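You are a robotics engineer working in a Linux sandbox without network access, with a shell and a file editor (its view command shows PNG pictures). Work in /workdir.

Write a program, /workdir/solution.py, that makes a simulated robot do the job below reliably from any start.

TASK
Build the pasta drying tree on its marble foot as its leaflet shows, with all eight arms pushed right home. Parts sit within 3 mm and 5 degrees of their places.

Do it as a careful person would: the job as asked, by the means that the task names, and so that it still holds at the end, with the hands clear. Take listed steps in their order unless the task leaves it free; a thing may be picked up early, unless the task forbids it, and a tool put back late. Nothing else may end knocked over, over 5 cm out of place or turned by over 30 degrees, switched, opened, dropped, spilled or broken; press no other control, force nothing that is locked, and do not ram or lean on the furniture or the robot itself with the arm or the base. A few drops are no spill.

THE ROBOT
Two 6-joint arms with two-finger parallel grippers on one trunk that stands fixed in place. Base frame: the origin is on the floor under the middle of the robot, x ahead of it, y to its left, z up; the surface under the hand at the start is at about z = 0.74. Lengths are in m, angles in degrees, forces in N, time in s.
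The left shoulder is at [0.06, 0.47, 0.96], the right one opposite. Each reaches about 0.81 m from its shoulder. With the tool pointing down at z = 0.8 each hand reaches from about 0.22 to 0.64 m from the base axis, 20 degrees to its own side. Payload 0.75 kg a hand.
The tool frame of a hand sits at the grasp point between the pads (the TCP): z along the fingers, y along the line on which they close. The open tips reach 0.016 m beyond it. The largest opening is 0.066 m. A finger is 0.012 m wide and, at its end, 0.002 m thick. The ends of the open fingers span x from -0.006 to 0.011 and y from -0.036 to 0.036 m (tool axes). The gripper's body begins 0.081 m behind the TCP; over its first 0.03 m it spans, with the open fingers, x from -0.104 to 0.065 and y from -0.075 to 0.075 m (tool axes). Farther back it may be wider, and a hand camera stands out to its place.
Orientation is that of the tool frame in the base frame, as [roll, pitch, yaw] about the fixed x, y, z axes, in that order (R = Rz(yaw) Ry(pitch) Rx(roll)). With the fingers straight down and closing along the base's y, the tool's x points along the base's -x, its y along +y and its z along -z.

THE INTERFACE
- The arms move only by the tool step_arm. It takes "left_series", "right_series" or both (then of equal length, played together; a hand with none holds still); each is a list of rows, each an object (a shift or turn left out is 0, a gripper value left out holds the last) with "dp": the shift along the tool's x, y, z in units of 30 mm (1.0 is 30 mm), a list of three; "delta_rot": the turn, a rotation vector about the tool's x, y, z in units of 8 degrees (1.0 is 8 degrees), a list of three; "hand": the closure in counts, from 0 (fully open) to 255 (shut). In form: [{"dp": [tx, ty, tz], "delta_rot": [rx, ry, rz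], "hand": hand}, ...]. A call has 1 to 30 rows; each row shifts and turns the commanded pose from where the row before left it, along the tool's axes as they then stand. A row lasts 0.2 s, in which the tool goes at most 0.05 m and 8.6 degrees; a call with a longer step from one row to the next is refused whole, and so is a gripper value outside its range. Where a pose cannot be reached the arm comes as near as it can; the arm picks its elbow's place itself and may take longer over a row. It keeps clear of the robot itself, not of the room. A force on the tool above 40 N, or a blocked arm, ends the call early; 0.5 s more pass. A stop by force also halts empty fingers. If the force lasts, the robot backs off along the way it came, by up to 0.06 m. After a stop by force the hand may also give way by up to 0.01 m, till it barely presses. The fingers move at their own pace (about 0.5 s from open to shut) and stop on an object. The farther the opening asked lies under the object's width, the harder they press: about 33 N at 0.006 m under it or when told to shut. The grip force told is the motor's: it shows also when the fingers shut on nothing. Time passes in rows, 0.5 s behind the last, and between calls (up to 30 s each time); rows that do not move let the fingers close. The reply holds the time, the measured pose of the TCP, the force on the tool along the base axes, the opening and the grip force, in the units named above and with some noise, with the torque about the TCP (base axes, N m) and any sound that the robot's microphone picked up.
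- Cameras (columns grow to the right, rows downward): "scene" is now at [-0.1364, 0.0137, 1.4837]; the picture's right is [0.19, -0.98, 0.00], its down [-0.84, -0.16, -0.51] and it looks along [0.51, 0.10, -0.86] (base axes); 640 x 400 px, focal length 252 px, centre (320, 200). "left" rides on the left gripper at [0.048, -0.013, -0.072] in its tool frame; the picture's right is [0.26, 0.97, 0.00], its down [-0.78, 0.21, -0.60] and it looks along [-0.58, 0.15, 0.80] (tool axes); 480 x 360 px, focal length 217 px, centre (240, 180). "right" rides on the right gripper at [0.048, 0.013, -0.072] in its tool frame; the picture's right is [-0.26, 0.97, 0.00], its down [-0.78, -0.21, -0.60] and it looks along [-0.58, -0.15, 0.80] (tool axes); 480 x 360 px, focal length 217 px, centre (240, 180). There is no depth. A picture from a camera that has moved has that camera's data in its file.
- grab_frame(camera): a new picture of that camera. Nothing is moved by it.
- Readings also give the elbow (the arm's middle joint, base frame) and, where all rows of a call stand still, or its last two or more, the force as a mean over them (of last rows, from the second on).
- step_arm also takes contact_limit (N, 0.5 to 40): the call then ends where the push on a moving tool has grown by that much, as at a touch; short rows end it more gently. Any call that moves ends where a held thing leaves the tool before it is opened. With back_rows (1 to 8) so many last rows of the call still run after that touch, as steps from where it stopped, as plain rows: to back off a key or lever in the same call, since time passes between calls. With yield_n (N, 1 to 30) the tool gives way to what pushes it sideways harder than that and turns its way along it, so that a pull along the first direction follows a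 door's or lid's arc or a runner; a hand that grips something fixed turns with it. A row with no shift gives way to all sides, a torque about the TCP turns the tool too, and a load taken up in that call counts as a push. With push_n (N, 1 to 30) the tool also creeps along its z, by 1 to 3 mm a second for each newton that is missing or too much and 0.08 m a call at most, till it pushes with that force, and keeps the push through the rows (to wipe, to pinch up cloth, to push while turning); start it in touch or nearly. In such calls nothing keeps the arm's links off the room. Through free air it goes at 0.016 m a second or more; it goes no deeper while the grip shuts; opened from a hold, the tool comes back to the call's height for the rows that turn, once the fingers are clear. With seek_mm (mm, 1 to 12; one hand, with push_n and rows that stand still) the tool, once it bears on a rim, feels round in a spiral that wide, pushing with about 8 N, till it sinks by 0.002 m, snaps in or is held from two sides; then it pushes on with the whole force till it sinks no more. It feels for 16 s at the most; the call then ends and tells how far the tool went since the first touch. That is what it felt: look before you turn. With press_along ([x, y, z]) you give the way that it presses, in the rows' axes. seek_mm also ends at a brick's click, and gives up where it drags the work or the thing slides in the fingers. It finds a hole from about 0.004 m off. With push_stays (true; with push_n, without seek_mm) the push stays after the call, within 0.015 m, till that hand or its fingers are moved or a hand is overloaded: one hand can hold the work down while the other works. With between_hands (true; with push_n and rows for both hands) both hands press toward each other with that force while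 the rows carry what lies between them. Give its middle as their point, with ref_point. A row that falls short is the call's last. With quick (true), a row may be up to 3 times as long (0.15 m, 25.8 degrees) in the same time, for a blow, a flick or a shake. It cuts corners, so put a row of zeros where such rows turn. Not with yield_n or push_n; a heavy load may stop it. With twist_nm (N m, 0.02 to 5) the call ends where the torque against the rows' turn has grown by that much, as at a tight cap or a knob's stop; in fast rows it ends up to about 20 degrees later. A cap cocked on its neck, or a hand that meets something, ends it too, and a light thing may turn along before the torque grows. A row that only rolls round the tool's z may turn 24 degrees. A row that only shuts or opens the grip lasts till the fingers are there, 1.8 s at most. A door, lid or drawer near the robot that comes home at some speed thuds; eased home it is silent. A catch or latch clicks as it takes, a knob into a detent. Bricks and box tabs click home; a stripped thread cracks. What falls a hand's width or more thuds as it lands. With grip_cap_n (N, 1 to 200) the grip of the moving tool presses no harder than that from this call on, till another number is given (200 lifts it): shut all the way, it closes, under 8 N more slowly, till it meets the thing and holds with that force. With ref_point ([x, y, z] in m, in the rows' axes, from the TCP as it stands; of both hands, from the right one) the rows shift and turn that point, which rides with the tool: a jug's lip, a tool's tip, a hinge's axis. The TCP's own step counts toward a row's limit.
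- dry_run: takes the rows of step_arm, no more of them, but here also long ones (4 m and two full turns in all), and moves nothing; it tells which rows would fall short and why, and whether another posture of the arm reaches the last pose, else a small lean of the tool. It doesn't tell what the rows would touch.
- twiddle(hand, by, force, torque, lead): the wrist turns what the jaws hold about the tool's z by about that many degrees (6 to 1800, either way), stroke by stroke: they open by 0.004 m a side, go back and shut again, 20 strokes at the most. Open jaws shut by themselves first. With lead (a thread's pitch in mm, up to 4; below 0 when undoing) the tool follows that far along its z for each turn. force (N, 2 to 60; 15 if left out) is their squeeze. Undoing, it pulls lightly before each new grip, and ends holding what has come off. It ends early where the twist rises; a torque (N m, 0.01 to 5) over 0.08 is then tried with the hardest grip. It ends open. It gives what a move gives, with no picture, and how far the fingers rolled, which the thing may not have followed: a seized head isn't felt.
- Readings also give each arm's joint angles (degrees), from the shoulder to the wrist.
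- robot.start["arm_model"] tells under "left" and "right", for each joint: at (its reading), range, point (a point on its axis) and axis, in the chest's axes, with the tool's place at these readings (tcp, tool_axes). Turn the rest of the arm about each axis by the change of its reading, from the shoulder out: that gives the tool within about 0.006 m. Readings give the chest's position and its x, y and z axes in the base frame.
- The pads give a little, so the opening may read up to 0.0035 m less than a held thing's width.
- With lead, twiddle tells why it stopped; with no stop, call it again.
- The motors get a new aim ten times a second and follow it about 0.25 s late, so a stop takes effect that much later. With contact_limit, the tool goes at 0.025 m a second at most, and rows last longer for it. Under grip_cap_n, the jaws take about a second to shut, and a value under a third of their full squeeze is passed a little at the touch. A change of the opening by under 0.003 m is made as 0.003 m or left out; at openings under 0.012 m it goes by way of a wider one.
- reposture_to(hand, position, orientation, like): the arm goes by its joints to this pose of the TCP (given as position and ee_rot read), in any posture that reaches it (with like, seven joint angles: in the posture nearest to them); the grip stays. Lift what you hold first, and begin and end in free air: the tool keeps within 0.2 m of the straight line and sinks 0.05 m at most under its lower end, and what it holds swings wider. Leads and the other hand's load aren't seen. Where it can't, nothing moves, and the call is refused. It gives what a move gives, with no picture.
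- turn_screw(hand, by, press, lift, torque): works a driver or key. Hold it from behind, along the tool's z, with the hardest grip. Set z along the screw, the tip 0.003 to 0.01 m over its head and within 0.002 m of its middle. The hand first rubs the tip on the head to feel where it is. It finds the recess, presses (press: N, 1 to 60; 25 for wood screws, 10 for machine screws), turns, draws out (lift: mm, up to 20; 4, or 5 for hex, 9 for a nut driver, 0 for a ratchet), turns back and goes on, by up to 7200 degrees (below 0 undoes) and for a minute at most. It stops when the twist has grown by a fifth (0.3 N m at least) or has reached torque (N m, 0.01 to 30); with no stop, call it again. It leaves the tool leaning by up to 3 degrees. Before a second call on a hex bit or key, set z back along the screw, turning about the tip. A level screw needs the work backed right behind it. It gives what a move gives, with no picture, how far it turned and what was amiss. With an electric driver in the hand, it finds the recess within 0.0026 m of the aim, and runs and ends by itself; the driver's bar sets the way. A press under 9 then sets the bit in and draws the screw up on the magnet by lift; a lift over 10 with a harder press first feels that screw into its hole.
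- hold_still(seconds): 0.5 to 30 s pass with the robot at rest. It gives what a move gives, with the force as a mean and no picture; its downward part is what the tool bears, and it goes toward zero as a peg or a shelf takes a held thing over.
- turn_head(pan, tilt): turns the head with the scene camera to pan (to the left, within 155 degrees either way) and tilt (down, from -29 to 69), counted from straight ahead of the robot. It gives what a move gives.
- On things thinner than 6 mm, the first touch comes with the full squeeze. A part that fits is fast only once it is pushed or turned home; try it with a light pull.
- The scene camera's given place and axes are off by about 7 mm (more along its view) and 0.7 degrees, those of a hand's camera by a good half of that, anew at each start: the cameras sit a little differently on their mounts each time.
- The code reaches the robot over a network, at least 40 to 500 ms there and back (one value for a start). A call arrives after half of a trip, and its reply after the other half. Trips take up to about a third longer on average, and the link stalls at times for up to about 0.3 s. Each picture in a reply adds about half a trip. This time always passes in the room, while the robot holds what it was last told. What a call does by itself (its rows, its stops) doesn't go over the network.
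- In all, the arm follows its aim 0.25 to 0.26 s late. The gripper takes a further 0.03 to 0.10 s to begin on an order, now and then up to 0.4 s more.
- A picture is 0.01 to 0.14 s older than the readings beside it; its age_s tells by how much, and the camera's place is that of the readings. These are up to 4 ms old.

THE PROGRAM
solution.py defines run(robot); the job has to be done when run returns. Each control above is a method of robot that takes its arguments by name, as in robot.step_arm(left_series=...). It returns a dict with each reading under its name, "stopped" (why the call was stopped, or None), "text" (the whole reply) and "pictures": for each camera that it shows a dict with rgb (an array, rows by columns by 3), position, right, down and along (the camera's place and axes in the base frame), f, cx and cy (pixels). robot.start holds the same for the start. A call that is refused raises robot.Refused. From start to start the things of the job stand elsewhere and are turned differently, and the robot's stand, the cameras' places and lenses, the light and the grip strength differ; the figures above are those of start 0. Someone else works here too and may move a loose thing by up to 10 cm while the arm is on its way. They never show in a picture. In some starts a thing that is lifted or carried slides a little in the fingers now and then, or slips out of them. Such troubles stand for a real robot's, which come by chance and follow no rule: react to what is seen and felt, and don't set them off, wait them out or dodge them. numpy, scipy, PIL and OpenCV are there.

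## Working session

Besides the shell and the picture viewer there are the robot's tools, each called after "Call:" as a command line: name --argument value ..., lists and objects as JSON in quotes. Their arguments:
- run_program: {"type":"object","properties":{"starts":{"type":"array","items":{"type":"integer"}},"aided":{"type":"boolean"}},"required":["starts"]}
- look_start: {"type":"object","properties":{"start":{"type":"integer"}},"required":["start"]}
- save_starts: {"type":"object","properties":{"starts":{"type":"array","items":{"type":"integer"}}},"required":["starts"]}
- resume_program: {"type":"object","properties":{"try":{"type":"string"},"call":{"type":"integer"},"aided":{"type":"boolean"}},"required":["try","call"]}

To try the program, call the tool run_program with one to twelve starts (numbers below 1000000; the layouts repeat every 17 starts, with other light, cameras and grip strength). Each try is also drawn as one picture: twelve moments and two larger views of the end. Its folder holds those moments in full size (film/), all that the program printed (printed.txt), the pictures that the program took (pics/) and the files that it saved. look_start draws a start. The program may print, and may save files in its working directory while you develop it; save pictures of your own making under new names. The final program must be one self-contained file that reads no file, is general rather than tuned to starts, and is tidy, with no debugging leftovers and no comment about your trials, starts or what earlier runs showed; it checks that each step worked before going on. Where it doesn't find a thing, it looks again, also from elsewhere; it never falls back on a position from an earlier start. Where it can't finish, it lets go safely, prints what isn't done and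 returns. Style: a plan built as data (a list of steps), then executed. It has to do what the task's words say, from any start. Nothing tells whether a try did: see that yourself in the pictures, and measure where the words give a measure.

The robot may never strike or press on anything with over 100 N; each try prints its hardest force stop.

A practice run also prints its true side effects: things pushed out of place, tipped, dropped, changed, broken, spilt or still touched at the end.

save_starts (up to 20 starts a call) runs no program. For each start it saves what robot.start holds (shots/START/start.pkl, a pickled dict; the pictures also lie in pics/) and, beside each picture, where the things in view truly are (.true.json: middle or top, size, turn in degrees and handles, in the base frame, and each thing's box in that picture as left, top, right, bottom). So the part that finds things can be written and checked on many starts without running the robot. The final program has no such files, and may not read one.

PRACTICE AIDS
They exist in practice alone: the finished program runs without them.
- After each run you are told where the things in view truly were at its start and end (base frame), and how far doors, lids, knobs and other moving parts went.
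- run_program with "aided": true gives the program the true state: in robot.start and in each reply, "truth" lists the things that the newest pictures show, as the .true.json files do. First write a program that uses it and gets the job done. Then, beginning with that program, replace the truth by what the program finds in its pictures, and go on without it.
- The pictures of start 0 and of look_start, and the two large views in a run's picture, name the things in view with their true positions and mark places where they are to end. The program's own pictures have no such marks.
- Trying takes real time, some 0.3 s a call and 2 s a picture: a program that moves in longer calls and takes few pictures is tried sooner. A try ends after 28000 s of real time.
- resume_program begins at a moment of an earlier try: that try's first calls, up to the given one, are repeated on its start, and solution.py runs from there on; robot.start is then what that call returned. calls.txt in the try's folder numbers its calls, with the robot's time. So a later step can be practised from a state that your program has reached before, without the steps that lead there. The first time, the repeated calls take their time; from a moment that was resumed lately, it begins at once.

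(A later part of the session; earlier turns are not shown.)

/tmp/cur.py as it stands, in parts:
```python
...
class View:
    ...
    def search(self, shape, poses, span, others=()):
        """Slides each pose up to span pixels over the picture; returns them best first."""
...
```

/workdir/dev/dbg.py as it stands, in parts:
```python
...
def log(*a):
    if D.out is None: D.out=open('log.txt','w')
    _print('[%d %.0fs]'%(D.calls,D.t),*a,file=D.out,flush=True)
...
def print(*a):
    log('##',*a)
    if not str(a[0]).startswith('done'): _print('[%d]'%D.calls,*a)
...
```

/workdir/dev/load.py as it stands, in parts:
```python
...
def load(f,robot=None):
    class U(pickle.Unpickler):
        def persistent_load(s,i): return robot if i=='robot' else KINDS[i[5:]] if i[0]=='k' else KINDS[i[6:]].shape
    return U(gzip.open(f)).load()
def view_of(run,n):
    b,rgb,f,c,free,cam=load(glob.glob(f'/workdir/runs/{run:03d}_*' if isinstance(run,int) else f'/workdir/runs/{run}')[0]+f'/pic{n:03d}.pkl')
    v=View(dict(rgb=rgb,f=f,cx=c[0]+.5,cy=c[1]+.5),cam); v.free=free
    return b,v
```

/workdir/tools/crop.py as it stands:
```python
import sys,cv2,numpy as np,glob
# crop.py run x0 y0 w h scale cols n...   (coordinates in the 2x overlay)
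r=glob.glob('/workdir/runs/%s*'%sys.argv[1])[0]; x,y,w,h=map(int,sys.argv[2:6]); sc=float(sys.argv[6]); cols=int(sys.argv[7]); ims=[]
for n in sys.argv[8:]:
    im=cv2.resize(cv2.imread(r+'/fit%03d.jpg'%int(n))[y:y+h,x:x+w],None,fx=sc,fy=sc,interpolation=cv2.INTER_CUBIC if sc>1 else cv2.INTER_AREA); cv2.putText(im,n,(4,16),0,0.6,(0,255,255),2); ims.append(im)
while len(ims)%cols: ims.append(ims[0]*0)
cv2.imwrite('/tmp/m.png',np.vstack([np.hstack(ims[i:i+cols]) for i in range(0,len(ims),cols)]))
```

```bash
cd /workdir && export OMP_NUM_THREADS=1 OPENBLAS_NUM_THREADS=1; cat dev/load.py; cat > /tmp/t.py <<'EOF'
exec(open('/workdir/dev/load.py').read())
import glob
np.set_printoptions(precision=2,suppress=True,linewidth=220)
for run in ('054_start280','054_start274','054_start278'):
    print(run)
    for f in sorted(glob.glob('/workdir/runs/%s/state*.pkl'%run))[3::2]:
        b,_=load(f); print(f[-8:-4],'L',b.left.trim[0],b.left.trim[1],'R',b.right.trim[0],b.right.trim[1])
for n in (1,5,9,13,17,21,25,29):
    b,v=view_of('058_start280',n); print(n,b.left.trim[0],b.left.trim[1])
EOF
python /tmp/t.py
```

```text
import sys,glob,pickle,types,json
exec(''.join(open(f).read() for f in sorted(glob.glob('/workdir/src/*.py'))))
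np.set_printoptions(precision=1,suppress=True,linewidth=200)
_m=sys.modules['sol']=types.ModuleType('sol')
for _n,_c in list(globals().items()):
    if isinstance(_c,type) and _c.__module__ not in('builtins','collections','itertools','scipy.spatial._qhull'): setattr(_m,_n,_c)
def mmdeg(x): return np.r_[x[:3]/MM,x[3:]/DEG]
def pic(f):
    d=json.load(open(f[:-4]+'.json')); d['rgb']=cv2.imread(f)[:,:,::-1].copy(); return d
import gzip
def load(f,robot=None):
    class U(pickle.Unpickler):
        def persistent_load(s,i): return robot if i=='robot' else KINDS[i[5:]] if i[0]=='k' else KINDS[i[6:]].shape
    return U(gzip.open(f)).load()
def view_of(run,n):
    b,rgb,f,c,free,cam=load(glob.glob(f'/workdir/runs/{run:03d}_*' if isinstance(run,int) else f'/workdir/runs/{run}')[0]+f'/pic{n:03d}.pkl')
    v=View(dict(rgb=rgb,f=f,cx=c[0]+.5,cy=c[1]+.5),cam); v.free=free
    return b,v
054_start280
0096 L [-0.02 -0.17 -0.22 -0.1   0.24  0.01] [ 0.07  0.09  0.13 -0.08 -0.03  0.15] R [0. 0. 0. 0. 0. 0.] [0. 0. 0. 0. 0. 0.]
0150 L [-0.08 -0.02 -0.27 -0.03  0.42 -0.07] [ 0.07  0.21 -0.11  0.08  0.31 -0.04] R [0. 0. 0. 0. 0. 0.] [0. 0. 0. 0. 0. 0.]
0232 L [-0.03 -0.14 -0.28 -0.16  0.42 -0.22] [ 0.07  0.21 -0.03  0.16  0.21  0.12] R [-0.22  0.03 -0.17 -0.07  0.03 -0.2 ] [-0.05  0.07  0.12  0.   -0.1   0.13]
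0331 L [-0.15 -0.02 -0.41 -0.15  0.36 -0.21] [ 0.07  0.02 -0.17  0.08  0.31  0.27] R [ 0.03  0.38 -0.31  0.09 -0.05  0.26] [ 0.1   0.19 -0.34 -0.3  -0.03  0.12]
0368 L [-0.04 -0.6   0.17 -0.01  0.28 -0.09] [ 0.16 -0.18  0.53  0.06  0.23  0.04] R [ 0.03  0.38 -0.31  0.09 -0.05  0.26] [ 0.1   0.19 -0.34 -0.3  -0.03  0.12]
0436 L [-0.17 -0.62  0.17  0.03  0.31 -0.2 ] [ 0.43 -0.37  0.37  0.25  0.29 -0.05] R [ 0.15  0.39 -0.53  0.03 -0.09  0.29] [ 0.07  0.47 -0.47 -0.23  0.1   0.11]
0533 L [-0.09 -0.58  0.25  0.07  0.16 -0.04] [ 0.31 -0.43  0.49  0.13  0.19 -0.05] R [-0.02  0.55 -0.47  0.2  -0.17  0.27] [ 0.05  0.71 -0.33  0.03 -0.08 -0.09]
0589 L [-0.11 -0.48 -0.25  0.03  0.16 -0.04] [ 0.31 -0.28  0.29  0.13  0.44  0.33] R [ 0.03  0.53 -0.45  0.27 -0.18  0.09] [ 0.05  0.65 -0.24  0.19 -0.33 -0.02]
054_start274
0053 L [-0.03  0.08 -0.2   0.04  0.1   0.2 ] [ 0.04  0.   -0.09 -0.21  0.01  0.  ] R [0. 0. 0. 0. 0. 0.] [0. 0. 0. 0. 0. 0.]
0096 L [-0.2   0.13 -0.25  0.29  0.1   0.06] [ 0.05  0.   -0.1  -0.16  0.17 -0.26] R [0. 0. 0. 0. 0. 0.] [0. 0. 0. 0. 0. 0.]
0180 L [-0.16  0.05 -0.23  0.39  0.15 -0.08] [ 0.05  0.   -0.14  0.03  0.22 -0.32] R [-0.   -0.06 -0.24  0.04  0.16  0.07] [ 0.11  0.07 -0.03 -0.17  0.3   0.17]
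0274 L [-0.1   0.38 -0.34  0.33 -0.15 -0.14] [ 0.03  0.39 -0.31  0.03  0.13 -0.2 ] R [ 0.12  0.2  -0.39  0.33  0.18  0.03] [ 0.31  0.12  0.   -0.13  0.2   0.26]
0307 L [-0.18  0.3  -0.18  0.1  -0.14 -0.03] [ 0.    0.39 -0.36 -0.   -0.02 -0.19] R [ 0.12  0.2  -0.39  0.33  0.18  0.03] [ 0.31  0.12  0.   -0.13  0.2   0.26]
0373 L [-0.18  0.17 -0.02  0.1  -0.17 -0.15] [-0.02  0.34 -0.03  0.45 -0.35 -0.19] R [ 0.17  0.33 -0.59 -0.02  0.04  0.36] [ 0.27  0.28 -0.01 -0.18  0.3   0.44]
0468 L [-0.15  0.14 -0.02  0.27 -0.03 -0.28] [-0.05  0.31  0.12  0.44 -0.3  -0.4 ] R [ 0.02  0.18 -0.45 -0.06 -0.1   0.16] [0.16 0.34 0.23 0.04 0.29 0.35]
0524 L [-0.12  0.02 -0.02  0.31  0.02 -0.28] [-0.04  0.31  0.21  0.4  -0.32 -0.37] R [-0.02  0.2  -0.52  0.1  -0.03  0.23] [0.08 0.38 0.45 0.01 0.3  0.39]
054_start278
0043 L [-0.03 -0.08  0.01  0.11 -0.11 -0.02] [ 0.11  0.   -0.05  0.15  0.01  0.  ] R [0. 0. 0. 0. 0. 0.] [0. 0. 0. 0. 0. 0.]
0096 L [-0.01  0.02 -0.1   0.01  0.03  0.16] [ 0.05  0.06  0.1  -0.15  0.18 -0.03] R [0. 0. 0. 0. 0. 0.] [0. 0. 0. 0. 0. 0.]
0181 L [ 0.    0.08 -0.29  0.02  0.02  0.02] [ 0.04  0.17  0.11 -0.11  0.14 -0.11] R [-0.04  0.08 -0.12 -0.23 -0.1  -0.  ] [ 0.09  0.06 -0.02  0.02 -0.06  0.13]
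0279 L [ 0.1   0.36 -0.68 -0.12 -0.12  0.05] [ 0.22  0.53 -0.16 -0.05  0.04  0.16] R [-0.04  0.04 -0.17 -0.3  -0.09  0.32] [ 0.26  0.14  0.25 -0.17  0.04  0.16]
0312 L [ 0.1   0.37 -0.56 -0.12 -0.1   0.09] [ 0.43  0.54 -0.3  -0.15 -0.21  0.17] R [-0.04  0.04 -0.17 -0.3  -0.09  0.32] [ 0.26  0.14  0.25 -0.17  0.04  0.16]
0383 L [ 0.21  0.32 -0.52 -0.43 -0.01  0.36] [ 0.54  0.55 -0.23 -0.27  0.02  0.6 ] R [-0.    0.16 -0.06 -0.55 -0.11  0.06] [ 0.24  0.26  0.14  0.28 -0.16  0.37]
0478 L [ 0.4   0.1  -0.39 -0.32 -0.08  0.39] [ 0.62  0.55 -0.2  -0.29 -0.09  0.24] R [ 0.06  0.07 -0.04 -0.05 -0.23 -0.29] [ 0.04  0.33  0.31  0.4  -0.18 -0.15]
0535 L [ 0.46 -0.48 -0.39 -0.36 -0.15  0.39] [ 0.65  0.55  0.27 -0.29 -0.25  0.54] R [ 0.08 -0.02 -0.29 -0.27 -0.23  0.05] [ 0.19  0.36  0.28  0.09  0.02 -0.14]
1 [-0.11 -0.48 -0.25  0.03  0.16 -0.04] [ 0.31 -0.28  0.29  0.13  0.44  0.33]
5 [-0.35 -0.18 -1.03 -0.15  0.53  0.3 ] [ 0.22 -0.07  0.09  0.04  0.8   0.5 ]
9 [-0.32 -0.35 -0.65 -0.16  0.46  0.34] [-0.1  -0.07  0.04 -0.    0.8   0.27]
13 [-0.3  -0.03 -1.26 -0.49  0.6   0.36] [-0.15  0.21 -0.47 -0.    1.22  0.85]
17 [-0.46 -0.11 -1.45 -0.41  0.69  0.04] [-0.26  0.35 -0.3  -0.07  1.04  0.6 ]
21 [-0.71  0.02 -1.46 -0.4   1.02 -0.07] [-0.26  0.36 -0.57 -0.13  1.13  0.22]
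25 [-0.81 -0.01 -1.29 -0.26  0.37 -0.62] [-0.26  0.31  0.15 -0.14  1.13 -0.09]
29 [-0.88 -1.07 -1.09 -0.16 -1.03 -0.29] [-0.55  0.11  1.55 -0.26  0.93  0.03]
```

```bash
cd /workdir && awk -F'[][ ]' '$2>=724 && $2<=800' runs/058_start280/log.txt | cut -c1-250; python tools/crop.py 058_start280 0 0 960 720 0.55 3 17 18 19 20 25 26
```

```text
[724 1739s]   TURNED -94 -91.7 F [ 14.5 -14.5   6.5] [373.4 -39.8 739.2]
[725 1741s]   TURNED 2 3.7 F [-5.6  5.3 -0.6] [373.4 -39.8 739.2]
[726 1741s]  pic 16 left
[726 1741s]      track teal hub OK 0.97/189 0.97/189 [ 0.3  1.4  0.5  0.6  0.4 -6.3]
[730 1748s]    settle travel right [-2.4  3.  -1.3 -0.1 -0.  -0.1]
[732 1757s]    settle travel left [-1.6  0.1 -5.2  0.1  0.4  0.3]
[733 1757s]  pic 17 left
[733 1757s]      track teal hub OK 0.97/218 [-0.1  0.   0.  -0.1 -1.1  6.1]
[733 1757s]      track spacer OK 0.63/35 0.79/38 [ 0.2 -0.  -0.3  0.4 -0.2  4.6]
[733 1757s]      truth foot [373, -36, 760] y-35 t0 | column [373, -36, 838] y54 t0 | dark hub [373, -36, 921] y-37 t0 | spacer [373, -36, 959] y52 t0 | teal hub [373, -36, 997] y-130 t0 | d21 | d21 | d21 | d22 | d21 | d22 | d21 | d21
[734 1760s]    settle left 1 [ 0.3 -0.9  0.  -0.4 -0.   0.5]
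[736 1764s]   GRASPED left teal hub () w 56.3 tilt 41 [-0.9  0.  -1.2  0.   0.2 -0. ] q [-72.  39.  51.  42.  76. -76.]
[739 1784s]   TURNED -94 -91.9 F [ 4.1 -6.   0.7] [371.9 -39.2 739.3]
[740 1786s]   TURNED 2 3.5 F [ 7.1 -6.7  2.9] [371.9 -39.2 739.3]
[741 1786s]  pic 18 left
[741 1786s]      track teal hub OK 0.95/192 0.94/192 [ 0.3 -1.3  0.7 -0.2 -0.3 -6.1]
[745 1794s]    settle travel right [-2.4  3.  -1.3 -0.1 -0.  -0.1]
[747 1802s]    settle travel left [-3.7 -1.8 -4.4  0.3  0.3  0.2]
[748 1802s]  pic 19 left
[748 1802s]      track teal hub OK 0.96/218 [-0.1 -1.1  0.2  0.3 -0.5  3.2]
[748 1802s]      track spacer OK 0.91/35 [ 0.1 -0.  -0.   0.  -0.   2.5]
[748 1802s]      truth foot [370, -39, 760] y-124 t0 | column [370, -39, 838] y-36 t0 | dark hub [370, -39, 921] y-127 t0 | spacer [370, -39, 959] y-39 t0 | teal hub [370, -39, 997] y140 t0 | d21 | d21 | d22 | d22 | d22 | d21 | d22
[752 1810s]    settle left 4 [-1.4  0.2  0.3  0.1  0.1  0.1]
[754 1814s]   GRASPED left teal hub () w 58.8 tilt 40 [ 0.1  0.  -0.7  0.   0.  -0. ] q [-71.  35.  57.  40.  69. -71.]
[757 1834s]   TURNED -94 -91.5 F [ 9.4 -8.3  2.8] [372.4 -39.2 739.3]
[758 1836s]   TURNED 2 3.4 F [-4.2  3.8  0.2] [372.4 -39.2 739.3]
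[759 1836s]  pic 20 left
[759 1836s]      track teal hub OK 0.94/192 0.94/192 [ 0.3  0.5  0.2  0.1 -0.4  0.2]
[763 1844s]    settle travel right [-2.4  3.  -1.3 -0.1 -0.  -0.1]
[765 1853s]    settle travel left [-1.6 -0.4 -5.7  0.2  0.4  0.2]
[766 1853s]  pic 21 left
[766 1853s]      track teal hub OK 0.96/212 [ 0.4 -0.1 -0.1  0.6 -0.4  4.6]
[766 1853s]      track spacer OK 0.89/35 [ 0.1  0.1 -0.   0.2 -0.   2.9]
[766 1853s]      truth foot [372, -36, 760] y149 t0 | column [372, -36, 838] y-123 t0 | dark hub [372, -36, 921] y146 t0 | spacer [372, -36, 959] y-125 t0 | teal hub [372, -36, 997] y53 t0 | d21 | d21 | d20 | d22 | d22 | d21 | d22 | d22
[770 1862s]    settle left 4 [-0.1 -0.8 -0.6 -0.2 -0.   0.1]
[772 1866s]   GRASPED left teal hub () w 58.8 tilt 40 [ 0.3 -0.   3.  -0.   0.1  0. ] q [-71.  35.  57.  40.  70. -72.]
[775 1886s]   TURNED -94 -91.3 F [-7.6 10.9  0.2] [373.6 -37.5 739.3]
[776 1888s]   TURNED 2 3.4 F [ 0.6 -0.8 -0.7] [373.6 -37.5 739.3]
[777 1888s]  pic 22 left
[777 1888s]      track teal hub OK 0.95/195 0.95/195 [ 0.5  0.8  0.4  0.3 -0.5 -0.1]
[781 1895s]    settle travel right [-2.3  3.  -1.3 -0.1 -0.  -0.1]
[783 1904s]    settle travel left [-1.6  1.7 -3.5  0.2  0.1 -0. ]
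[784 1904s]  pic 23 left
[784 1904s]      track teal hub OK 0.92/231 [-0.1 -0.7 -0.   0.3 -0.2  5.4]
[784 1904s]      track spacer OK 0.90/49 [-0.2  0.  -0.1  0.2  0.1  3.7]
[784 1904s]      truth foot [373, -35, 760] y61 t0 | column [373, -35, 838] y150 t0 | dark hub [373, -35, 921] y59 t0 | spacer [373, -35, 959] y148 t0 | teal hub [373, -35, 997] y-33 t0 | d21 | d21 | d20 | d21 | d22 | d22 | d21 | d22
[788 1912s]    settle left 4 [-1.   0.6 -2.9  0.3  0.1  0. ]
[790 1916s]   GRASPED left teal hub () w 59.2 tilt 41 [-0.5  0.   0.5  0.1  0.3 -0.1] q [-71.  35.  57.  41.  71. -73.]
[793 1936s]   TURNED -94 -91.9 F [ 9.7 -8.1  4.8] [370.4 -37.1 739.3]
[794 1938s]   TURNED 2 3.5 F [-6.2  5.4  0. ] [370.4 -37.1 739.3]
[795 1938s]  pic 24 left
[795 1938s]      track teal hub OK 0.94/200 0.94/200 [ 0.7  1.6  0.5 -0.3 -1.4 -2.5]
[799 1946s]    settle travel right [-2.3  3.  -1.3 -0.1 -0.  -0.1]
[800 1948s]    settle travel left [-1.1  2.5 -4.4 -0.2 -0.6  0.6]
```

View /tmp/m.png

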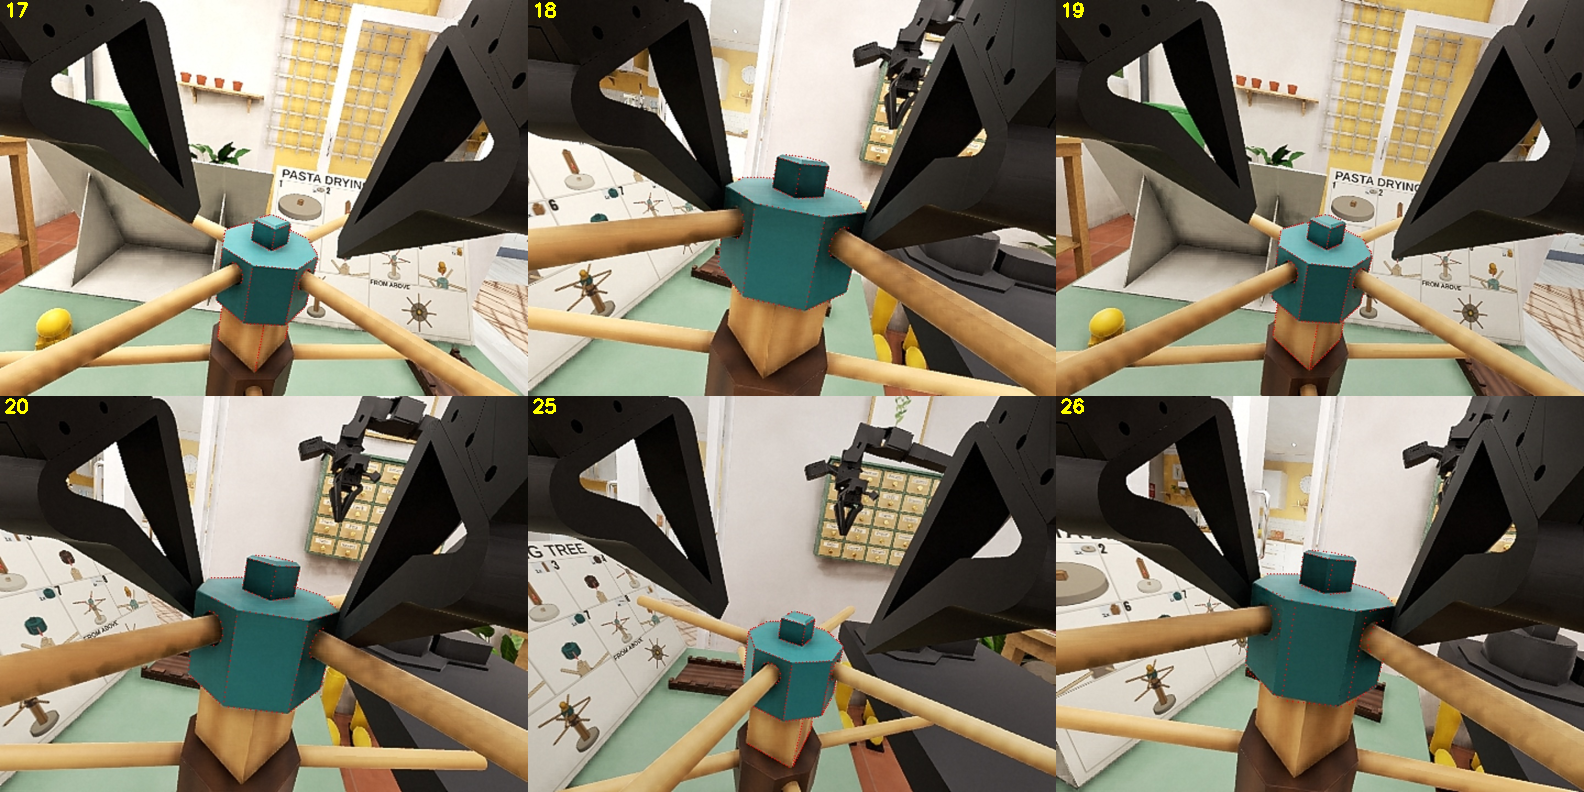

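```bash
cd /workdir && cat > dev/strokes.py <<'EOF'
import re,sys,glob,os,numpy as np
from collections import defaultdict
num=r'-?\d+\.?\d*'
R=defaultdict(list)
for f in sorted(glob.glob('runs/*/log.txt')):
    n=int(os.path.basename(os.path.dirname(f))[:3])
    if not int(sys.argv[1])<=n<=int(sys.argv[2]): continue
    L=open(f).read().split('\n'); k=0
    for i,l in enumerate(L):
        if re.search(r'GRASPED left (dark|teal) hub \(\)',l):
            k+=1
            w=float(re.search(r' w (\S+)',l)[1])
            def corr(rng):
                for j in rng:
                    m=re.search(r'track (dark|teal) hub OK.*\[(.*)\]',L[j][8:])
                    if m: return [float(x) for x in m[2].split()]
                return [np.nan]*6
            a=corr(range(i-1,i-9,-1)); b=corr(range(i+1,min(i+6,len(L))))
            s=re.search(r'settle left (\d) \[(.*)\]',L[i-1])
            g=[float(x) for x in re.search(r'tilt \d+ \[(.*?)\]',l)[1].split()]
            R[min(k,9)].append([w,a[5],b[5],np.linalg.norm([float(x) for x in s[2].split()[:3]]) if s else np.nan,g[0],g[2]])
np.set_printoptions(precision=1,suppress=True,linewidth=200)
for k,v in sorted(R.items()):
    v=np.array(v); print(k,len(v),'mean',np.nanmean(v,0),'sd',np.nanstd(v,0),'max',np.nanmax(abs(v),0))
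v=np.vstack(list(R.values())); print((v[:,0]>57.5).mean())
EOF
python dev/strokes.py 40 54
```

```text
1 53 mean [55.5 -0.   0.8  0.8  0.6  0.3] sd [0.1 0.1 0.8 0.3 1.2 0.8] max [55.8  0.5  3.7  1.7  3.4  2.2]
2 49 mean [55.5  0.8  2.1  1.   0.4  0.2] sd [0.1 1.4 0.8 0.4 1.1 0.8] max [55.8  6.2  4.2  2.4  3.5  2. ]
3 48 mean [55.5  0.4  2.   1.2  0.1 -0.1] sd [0.1 1.1 0.7 0.9 1.1 0.8] max [55.8  2.5  4.1  5.1  2.9  1.9]
4 48 mean [55.5 -0.1  2.   1.1  0.4 -0. ] sd [0.1 1.4 0.7 0.5 1.1 0.9] max [55.8  4.2  4.2  2.9  3.   1.9]
5 48 mean [55.4 -0.   0.7  1.1  0.9  0.3] sd [0.1 0.  0.6 0.7 1.2 0.7] max [55.7  0.1  2.5  3.2  3.3  2.4]
6 47 mean [55.5  3.2  1.3  1.3  0.4 -0.1] sd [0.2 1.8 1.  0.9 1.3 1.2] max [56.4  7.7  3.7  4.3  2.8  4.7]
7 47 mean [55.5  2.7  1.3  1.5  0.  -0.4] sd [0.2 2.1 0.9 0.9 1.6 1.7] max [56.   8.7  3.9  3.8  4.   5.5]
8 47 mean [55.5  3.2  1.3  1.8  0.2 -0.3] sd [0.2 2.2 1.  1.6 1.8 1.6] max [56.2  8.8  4.1  8.5  3.6  4.9]
0.0
```

```bash
cd /workdir && cat > /tmp/t.py <<'EOF'
import re,sys,glob,os,numpy as np
def wrap(a,p=90): return (a+p/2)%p-p/2
R=[]
for f in sorted(glob.glob('runs/05[24]*/log.txt')):
    L=open(f).read().split('\n')
    for i,l in enumerate(L):
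        if re.search(r'done: push arm [123] of 4 home in the teal',l):
            a=L[i-1]; b=next((x for x in L[i:i+12] if ' truth ' in x),None)
            c=next((x for x in L[i:i+12] if 'track teal hub OK' in x),None)
            if not b or 'PROUD' not in a or not c: continue
            Y=[np.array([int(x) for x in re.findall(r' y(-?\d+) t',l)][:5]) for l in (a,b)]
            P=[re.findall(r'teal hub \[(\d+), (-?\d+), (\d+)',l) for l in (a,b)]
            if any(len(y)<5 for y in Y): continue
            P=np.array(P,float)[:,0]
            R.append([*(wrap(y[4]-y[0]) for y in Y),float(c.rstrip(']').split()[-1]),np.hypot(*(P[0]-P[1])[:2]),P[0,2]-P[1,2]])
R=np.array(R); print(len(R),R.mean(0).round(2),R.std(0).round(2),abs(R).max(0))
EOF
python /tmp/t.py
```

```text
69 [-7.68 -3.36  3.22  2.05  1.93] [0.86 1.4  2.07 1.05 1.01] [9.  5.  8.7 5.  5. ]
```

```bash
cd /workdir && cat > dev/aims.py <<'EOF'
import re,sys,glob,os,numpy as np
from collections import defaultdict
R=defaultdict(list); M=defaultdict(lambda:[0,0])
for f in sorted(glob.glob('runs/*/log.txt')):
    n=int(os.path.basename(os.path.dirname(f))[:3])
    if not int(sys.argv[1])<=n<=int(sys.argv[2]): continue
    L=open(f).read().split('\n'); k=0
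    for i,l in enumerate(L):
        if '## done' in l and 'square' not in l: k+=1; M[k-1][0]+=1
        if '## trouble' in l and 'does not go' in l: M[k][1]+=1
        s=re.search(r'settle (left|right) (\d) \[(.*)\]',l)
        if s and i+1<len(L) and ' push ' in L[i+1] and 'off [' in L[i+1]:
            e=np.array([float(x) for x in s[3].split()[:3]]); R[k].append([int(s[2]),np.linalg.norm(e),'rock' in L[i+2]])
np.set_printoptions(precision=2,suppress=True,linewidth=200)
for k,v in sorted(R.items()):
    v=np.array(v); print(k,len(v),'mean',np.nanmean(v,0),'p90 %.1f max %.1f'%(np.percentile(v[:,1],90),v[:,1].max()),'done/missed',M[k])
EOF
python dev/aims.py 40 54
```

```text
0 7 mean [3.43 1.34 0.14] p90 2.1 max 2.3 done/missed [66, 2]
1 1 mean [4.   1.29 1.  ] p90 1.3 max 1.3 done/missed [50, 0]
3 49 mean [2.71 1.03 0.18] p90 1.9 max 3.7 done/missed [49, 0]
4 49 mean [2.61 0.96 0.12] p90 1.5 max 3.5 done/missed [49, 0]
5 59 mean [2.85 0.85 0.34] p90 1.5 max 2.4 done/missed [48, 11]
6 49 mean [2.78 0.91 0.33] p90 1.6 max 2.4 done/missed [48, 1]
7 49 mean [2.55 0.78 0.24] p90 1.3 max 3.1 done/missed [48, 1]
8 50 mean [2.8  0.92 0.36] p90 1.7 max 2.2 done/missed [48, 2]
9 48 mean [3.17 1.41 0.1 ] p90 3.1 max 6.6 done/missed [48, 0]
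10 48 mean [3.44 1.41 0.06] p90 2.8 max 4.3 done/missed [48, 0]
11 51 mean [2.59 1.   0.31] p90 1.7 max 3.0 done/missed [47, 4]
12 49 mean [2.41 1.05 0.31] p90 1.9 max 4.0 done/missed [47, 2]
13 50 mean [3.06 1.03 0.36] p90 1.7 max 3.0 done/missed [47, 3]
14 56 mean [2.93 1.26 0.39] p90 2.6 max 5.1 done/missed [47, 9]
15 51 mean [3.41 2.65 0.37] p90 5.3 max 22.0 done/missed [47, 4]
```

```bash
cd /workdir && md5sum final_candidate_2.py && cat src/*.py | md5sum && cp final_candidate_2.py solution.py && wc -l src/*.py && cat tools/exp.sh && ls dev tools
```

```text
4769b1f7dde427091b680aa0560dcab4  final_candidate_2.py
4769b1f7dde427091b680aa0560dcab4  -
   136 src/10_geometry.py
   170 src/20_shapes.py
   156 src/30_view.py
   251 src/40_belief.py
   300 src/45_sight.py
   171 src/50_arm.py
    91 src/55_space.py
   214 src/60_cell.py
   252 src/70_hands.py
   351 src/75_build.py
    56 src/80_plan.py
  2148 total
#!/bin/bash
# builds solution.py from the core, the development hooks and optional lines
cd /workdir; cat src/*.py dev/dbg.py > solution.py; for l in "$@"; do echo "$l" >> solution.py; done; python -c "import solution"
dev:
__pycache__
aims.py
bench_faint.py
bench_find.py
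bench_load.py
bench_rim.py
bench_sag.py
bench_tip.py
bench_tumble.py
common.py
cover.py
creep.py
creep2.py
creep3.py
data.py
dbg.py
dims.py
drops.py
drv.py
e1.py
e10.py
e11.py
e2.py
e3.py
e4.py
e5.py
e6.py
e7.py
e8.py
e9.py
endcheck.py
endstats.py
fake.py
fuzz.py
kin.py
load.py
models.py
src_024
strokes.py
twist.py
vis.py

tools:
aim.py
before.sh
bt.py
crop.py
ed.py
exp.sh
ins.py
lg.sh
mont.py
```

```bash
cd /workdir && cat src/75_build.py
```

```text
# ---------------------------------------------------------------- building

SPAN = 0.16  # the radius that the fitted arms sweep


class Builder(Handler):
    """The steps of the job. The left hand stacks, turns and holds the tree; the right one fits the arms."""

    def __init__(self, robot):
        super().__init__(robot)
        self.workplace = None

    def survey(self):
        """Calibrates the cameras, finds the table and all parts, and chooses where to build."""
        for arm in self.arms if self.table is None else ():
            for y in (0.3, 0.2, 0.38):
                arm.reset(pointing([0.3, y * arm.sign, 1.06], 0, 0))
                arm.grip(0.066)
                if self.calibrate(arm):
                    break
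            arm.reset(arm.parked)
        view = self.overview()
        self.table = self.table or self.chart(view)
        for part in self.parts.values():
            while part.parent is None:
                self.seek(part, view)
        self.track(view, self.foot)
        self.table = self.chart(view)
        arms = [part.world() for part in self.parts.values() if part.is_arm]
        axis = np.linalg.svd([T[:3, 2] for T in arms])[2][0]
        self.table.rack = frame(about_z(heading(axis)), [*np.mean(arms, axis=0)[:2, 3], TABLE])
        self.workplace = self.best_workplace()

    def small_parts(self):
        return [part for part in self.loose() if part is not self.foot and not part.is_arm]

    def best_workplace(self, shunned=()):
        """Where both hands reach the tree well and its arms can swing round; the foot's own place if that will do."""
        spots = np.vstack([self.foot.at, self.table.spots(0.01, 0.09)])
        rack = from_segment(spots, *carry(self.table.rack, [[0, -0.125, 0], [0, 0.125, 0]]))
        faults = np.array([self.left.distance(spots) - 0.6, self.right.distance(spots) - 0.71, 0.21 - rack,
                           spots[:, 0] + SPAN + 0.02 - min(self.table.backs), 0.085 - self.table.inset(spots)])
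        drag = np.linalg.norm(spots - self.foot.at, axis=1)
        crowd = sum(ramp(np.linalg.norm(spots - part.at, axis=1), 0.2, 0.12) for part in self.small_parts())
        crowd += sum(12 * ramp(np.linalg.norm(spots - part.at, axis=1), 0.25, 0.05) for part in shunned)
        brink = ramp(spots[:, 0] - self.table.front, 0.14, 0.08)  # an arm that slips here may fall off the table
        return spots[(20 * faults.clip(0).sum(0) + drag + 0.1 * (drag > 0) + 0.08 * crowd + 0.06 * brink).argmin()]

    def canopy(self):
        """Points all over the room that the tree and its lower arms will take."""
        rings = [(0.03, z) for z in np.arange(0, 0.3, 0.02)] + [(r, 0.18) for r in np.arange(SPAN, 0.03, -0.02)]
        return np.array([self.workplace + level(a) * r + UP * z for r, z in rings for a in range(0, 360, 8)])

    def in_the_way(self):
        """The small parts that the foot would run into, or that could not be taken from under the arms."""
        for part in self.small_parts():
            lane = from_segment(part.at, self.foot.at, self.workplace)
            if lane < min(0.095 + part.shape.radius, np.linalg.norm(part.at - self.foot.at) - 2 * MM):
                yield part
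            elif part.name not in ("column", "dark hub") and np.linalg.norm(part.at - self.workplace) < 0.26:
                choice = self.choose(self.left, part, [part.world()], [self.canopy()])
                if choice is None or choice.cost > 5:
                    yield part

    def fitter(self, part):
        return self.right if part.is_arm else self.left

    def berths(self, part, arm):
        """Free spots on the table that this hand reaches, away from the tree and handy for fitting; the best first."""
        spots = self.table.spots(0.02, 0.09 if part.is_arm else 0.05)
        spots = spots[np.maximum(arm.distance(spots), self.fitter(part).distance(spots)) < 0.67]
        others = np.vstack([carry(other.world(), other.skin[::3]) for other in self.known([part])])
        room = np.linalg.norm(spots[:, None, :2] - others[:, :2], axis=2).min(1) - HALF_ARM * part.is_arm
        room = np.minimum(room, from_segment(spots, self.foot.at, self.workplace) - 0.075)
        faults = np.array([0.08 - room, 0.23 - np.linalg.norm(spots - self.workplace, axis=1),
                           abs(self.fitter(part).distance(spots) - 0.42) - 0.12,
                           spots[:, 0] + 0.12 - min(self.table.backs)])
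        cost = 10 * faults.clip(0).sum(0) + 0.3 * np.linalg.norm(spots - part.at, axis=1)
        chosen = []
        for k in np.argsort(cost):
            if room[k] > 0.045 and len(chosen) < 3 and all(np.linalg.norm(spots[k] - spot) > 0.05 for spot in chosen):
                chosen.append(spots[k])
        return chosen

    def resting_poses(self, part, arm):
        """Lists of poses to put a part down in: standing, else lying across the left hand's way, else as it is."""
        spots, yaws, R = self.berths(part, arm), range(0, 360, 30), part.world()[:3, :3]
        if not part.is_arm:
            for spot in spots:
                yield [frame(about_z(yaw), spot) for yaw in yaws]
        for spot in spots:
            lying = product(yaws, (0,)) if part.is_arm else product((-90, 90), range(0, 360, 90))
            yield [frame(about_z(self.left.bearing(spot) + turn) @ about_y(90) @ about_z(face),
                         spot + UP * max(part.width / 2, 8 * MM)) for turn, face in lying]
        for spot in spots:
            yield [frame(about_z(yaw) @ R, spot - UP * (part.skin @ R[2]).min()) for yaw in yaws]

    def move_aside(self, part):
        """Moves a loose part to a free spot, with whichever hand can."""
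        places = zip_longest(*(self.resting_poses(part, arm) for arm in self.arms), fillvalue=[])
        for skews, lists in product(((0,), (-15, 15, -30, 30, 45)), places):
            options = [(self.choose(arm, part, poses, skews=skews), arm, poses)
                       for arm, poses in zip(self.arms, lists) if poses]
            options = [(choice.cost + 5 * (arm.load is not None) + 8 * (arm is not self.fitter(part)), choice, arm, poses)
                       for choice, arm, poses in options if choice]
            if options:
                _, choice, arm, destinations = min(options, key=lambda option: option[0])
                if arm.load:
                    self.empty(arm)
                    return self.move_aside(part)
                self.pick(arm, part, choice)
                self.put_down(arm, destinations)
                return True
        return False

    def empty(self, arm, but=None):
        """Frees a hand: of the tree where it is, of a loose part at a free spot."""
        part = arm.load
        if part is None or part is but:
            return
        if part.host or part is self.foot:
            return self.let_go(arm)
        self.put_down(arm, [part.origin @ shift(0, 0, slide * MM) for slide in (0, -10, 10, -20, 20) if part.is_arm])

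    def put_down(self, arm, preferred):
        """Puts the held part down in one of the preferred poses, else at a free spot, else where it came from."""
        part, space = arm.load, Space(self, arm, arm.load.opening)
        if part.is_arm:  # however it has swung in the fingers, what it is laid on will level it
            part.as_gripped((inverse(part.gripped) @ part.T)[2, 3])
        for destinations in filter(len, (preferred, *self.resting_poses(part, arm), [part.origin])):
            cost, T = self.easiest(arm, space, destinations)
            if cost < np.inf:
                return self.set_down(arm, T)
        part.as_gripped()
        raise Trouble(f"there is no place to put the {part.name} down")

    def easiest(self, arm, space, destinations):
        """The cost of the best of these poses for the held part, and that pose."""
        tools = [T @ inverse(arm.load.T) for T in destinations]
        costs = [arm.strain(T) + self.squeeze(space, T) for T in tools]
        return min(costs), destinations[int(np.argmin(costs))]

    def fetch(self, arm, part, destinations):
        """Picks up a loose part so that it can be brought to one of the destinations, or makes that easier."""
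        for side in (40, -40) if part.askew else ():
            self.inspect(part, side)
        choice = self.choose(arm, part, destinations)
        if choice is None and not part.askew:
            self.inspect(part, 0)
            choice = self.choose(arm, part, destinations)
        if choice:
            return self.pick(arm, part, choice)
        near = sorted((other for other in self.loose() if other is not self.foot and (other is part or not other.is_arm)),
                      key=lambda other: np.linalg.norm(other.at - part.at))
        moved = any(self.move_aside(other) for other in near if np.linalg.norm(other.at - part.at) < 0.2)
        if not (moved or self.make_way(part)):
            self.mislay(part)
        raise Trouble(f"the {part.name} could not be taken as it lay")

    def make_way(self, part):
        """Walks the tree away from a part that it screens from both hands, while it is low enough not to tip."""
        hub = self.parts["dark hub"]
        if not hub.home or self.parts["teal hub"].host or np.linalg.norm(part.at - self.foot.at) > 0.25:
            return False
        for arm in self.arms:
            self.empty(arm)
        self.workplace = self.best_workplace([part])
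        for other in list(self.in_the_way()):
            if other is not part:
                self.move_aside(other)
        self.hold(hub)
        for _ in range(5):
            if np.linalg.norm(self.foot.at - self.workplace) > 0.01:
                self.turn(hub, 60, 0.02)
                self.turn(hub, -60, 0.02)
        self.turn(hub, PLAY)
        self.square_up(hub.name)
        return True

    def make_room(self):
        for part in self.parts.values():
            if part.parent is None and not part.is_arm:
                self.seek(part)
        for arm in self.arms:
            self.empty(arm, self.foot)
        for part in list(self.in_the_way()):
            if not self.move_aside(part):
                self.workplace = self.best_workplace()

    def bring_foot(self):
        """Slides the foot, which is too heavy to lift, to the workplace by its tenon."""
        foot = self.foot
        for arm in self.arms:
            self.empty(arm)
        if foot.parent is None:
            self.seek(foot)
        if np.linalg.norm(foot.at - self.workplace) > 0.012:
            self.workplace = self.best_workplace()
            self.make_room()
        if np.linalg.norm(foot.at - self.workplace) > 0.012:
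            ends = [frame(about_z(turn) @ foot.world()[:3, :3], self.workplace) for turn in (0, -20, 20)]
            choices = [(self.choose(arm, foot, ends), arm) for arm in self.arms]
            choice, arm = min(choices, key=lambda entry: entry[0].cost if entry[0] else np.inf)
            if choice is None:
                raise Trouble("neither hand can slide the foot")
            self.grasp(arm, foot, choice.grasp)
            for _ in range(3):
                if np.linalg.norm(foot.at - self.workplace) > 0.007:
                    lead = unit(self.workplace - foot.at) * 5 * MM
                    arm.glide(shift(lead) @ choice.destination, 0.006, foot.T)
            self.let_go(arm)
            self.park(self.right)
        for side in (20, -20):
            self.park(self.right)
            self.confirm(self.left, foot, self.peer(self.left, foot.at + UP * 0.03, side, 0.06))

    def fit(self, arm, part, host, seats):
        """Fits a part at one of these seats of host, lets go, and sees that it is home."""
        self.empty(arm, part)
        if part.host is None:
            if part.misses >= MISSES:
                self.empty(arm)
                part.misses = 0
            if part.parent is None:
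                self.seek(part)
            destinations = [host.world() @ seat for seat in seats]
            if arm.load is None:
                self.fetch(arm, part, destinations)
            cost, T = self.easiest(arm, Space(self, arm, part.opening), destinations)
            if cost == np.inf:
                self.empty(arm)
                raise Trouble(f"the {part.name} lay awkwardly in the hand")
            self.enter(arm, host, next(seat for seat, there in zip(seats, destinations) if there is T))
        else:
            if arm.load is None:
                choice = self.choose(arm, part, [part.world()])
                if choice is None:
                    raise Trouble(f"the {part.name} is out of the hand's reach")
                self.grasp(arm, part, choice.grasp)
            self.press(arm)
        self.let_go(arm)
        if self.proud(arm, part) > (2.2 + 1.5 * part.presses) * MM:
            part.presses += 1
            raise Trouble(f"the {part.name} is not quite home")
        part.home = True

    def stack(self, name, host_name):
        part, host = self.parts[name], self.parts[host_name]
        self.empty(self.right)
        self.park(self.right)
        self.fit(self.left, part, host, host.top_seats())

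    def turn(self, hub, degrees, stride=0.0):
        """Turns the whole tree by the held hub, upright over its foot, and shifts it by up to stride toward the
        workplace; slowly, since rattling works the arms loose."""
        foot, below = self.foot, hub.below()
        way = self.workplace - foot.at
        drift = unit(way) * min(np.linalg.norm(way), stride)
        at = foot.at + drift + UP * (sum(part.shape.height for part in below) - 1.5 * MM)
        try:
            self.left.glide(frame(about_z(heading(hub.world()[:3, 0]) + degrees), at), 0.004, hub.T)
        finally:
            if hub.parent is self.left.tool and abs(degrees) > 6:
                hub.blur(hub.axial(0, 4))
                for part in below[1:]:
                    part.reseat()
                foot.T = foot.T @ frame(about_z(heading(hub.offset()[:3, 0])))
                foot.blur(spread([4 + stride / MM / 2] * 2 + [0], [0, 0, 5]))
                hub.rejoin()

    def stroke(self, hub, degrees):
        """Takes the hub anew by two flats without holes, and turns it clockwise by this much into the holding pose."""
        side = self.left.bearing(self.foot.at) - 45 + degrees - heading(hub.world()[:3, 0])

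        def grasp(tilt):
            return pointing(UP * 0.028, side, tilt) @ inverse(PAD)

        tilt = min((30, 35, 40, 45), key=lambda tilt: abs(tilt - 40) / 10 + sum(
            self.left.strain(hub.world() @ frame(about_z(turn)) @ grasp(tilt)) for turn in (0, -degrees)))
        self.grasp(self.left, hub, grasp(tilt), looks=(0.055,))
        if abs(degrees) > 6:
            self.turn(hub, -degrees - 2 * PLAY, 5 * MM * (abs(degrees) > 26))
            self.turn(hub, PLAY)
        self.check_load(self.left, self.picture(self.left))

    def fitted_arms(self, hub):
        return [part for part in self.parts.values() if part.is_arm and part.host is hub]

    def to_turn(self, hub, seat):
        """How far the tree must turn clockwise for this hole to face the right hand."""
        return wrap(heading((hub.world() @ seat)[:3, 2]) - self.left.bearing(self.foot.at) + 90 - 160) + 160

    def present(self, hub):
        """Turns and holds the tree with a hole that wants an arm toward the right hand; gives its seat and its arm."""
        for _ in range(5):
            holes = [(seat, next((part for part in self.fitted_arms(hub) if np.allclose(part.seat, seat)), None))
                     for seat in hub.hole_seats()]
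            seat, part = min((hole for hole in holes if not (hole[1] and hole[1].home)),
                             key=lambda hole: self.to_turn(hub, hole[0]))
            if self.left.load is hub and self.to_turn(hub, seat) < 18:
                return seat, part
            if self.right.load and self.right.load.host:
                self.let_go(self.right)
            self.empty(self.left)
            degrees = self.to_turn(hub, seat)
            self.stroke(hub, degrees if degrees < 112 else (degrees - 22) % 90 + 22)
        raise Trouble(f"no hole of the {hub.name} comes round")

    def next_arm(self, destination):
        """The spare arm to fit next. One that has fallen may lie on the others, so it is sought and taken first."""
        spare = [part for part in self.parts.values() if part.is_arm and part.host is None]
        lost = [part for part in spare if part.parent is None]
        if lost == spare or not all(part.sought for part in lost):
            for part in lost:
                part.sought = True
            self.seek(lost[0])
        spare = sorted((part for part in spare if part.parent),
                       key=lambda part: (not part.askew, self.right.distance(part.at)))
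        return next((part for part in spare if self.choose(self.right, part, [destination])), spare[0])

    def fit_arm(self, hub_name, _):
        hub = self.parts[hub_name]
        seat, part = self.present(hub)
        self.fit(self.right, part or self.right.load or self.next_arm(hub.world() @ seat), hub, [seat])

    def hold(self, hub):
        """Takes the hub into the holding pose, by way of a clockwise turn."""
        self.park(self.right)
        if self.left.load is not hub:
            self.stroke(hub, wrap(self.to_turn(hub, hub.hole_seats()[0]) - 55, 90) + 55)

    def square_up(self, hub_name):
        """Turning leaves every tenon at one end of its play; turning back and forth shares that out."""
        hub = self.parts[hub_name]
        self.hold(hub)
        joints = len(hub.below())
        self.turn(hub, PLAY * (2 * joints - 3))
        self.turn(hub, -PLAY * (joints - 2))
        self.let_go(self.left)
        self.confirm(self.left, hub)

    def withdraw(self):
        """Frees both hands and takes them clear, as far as that can be done."""
        for arm in self.arms:
            for action in (self.empty, self.park):
                try:
                    action(arm)
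                except (Trouble, self.robot.Refused) as trouble:
                    print(trouble)
```

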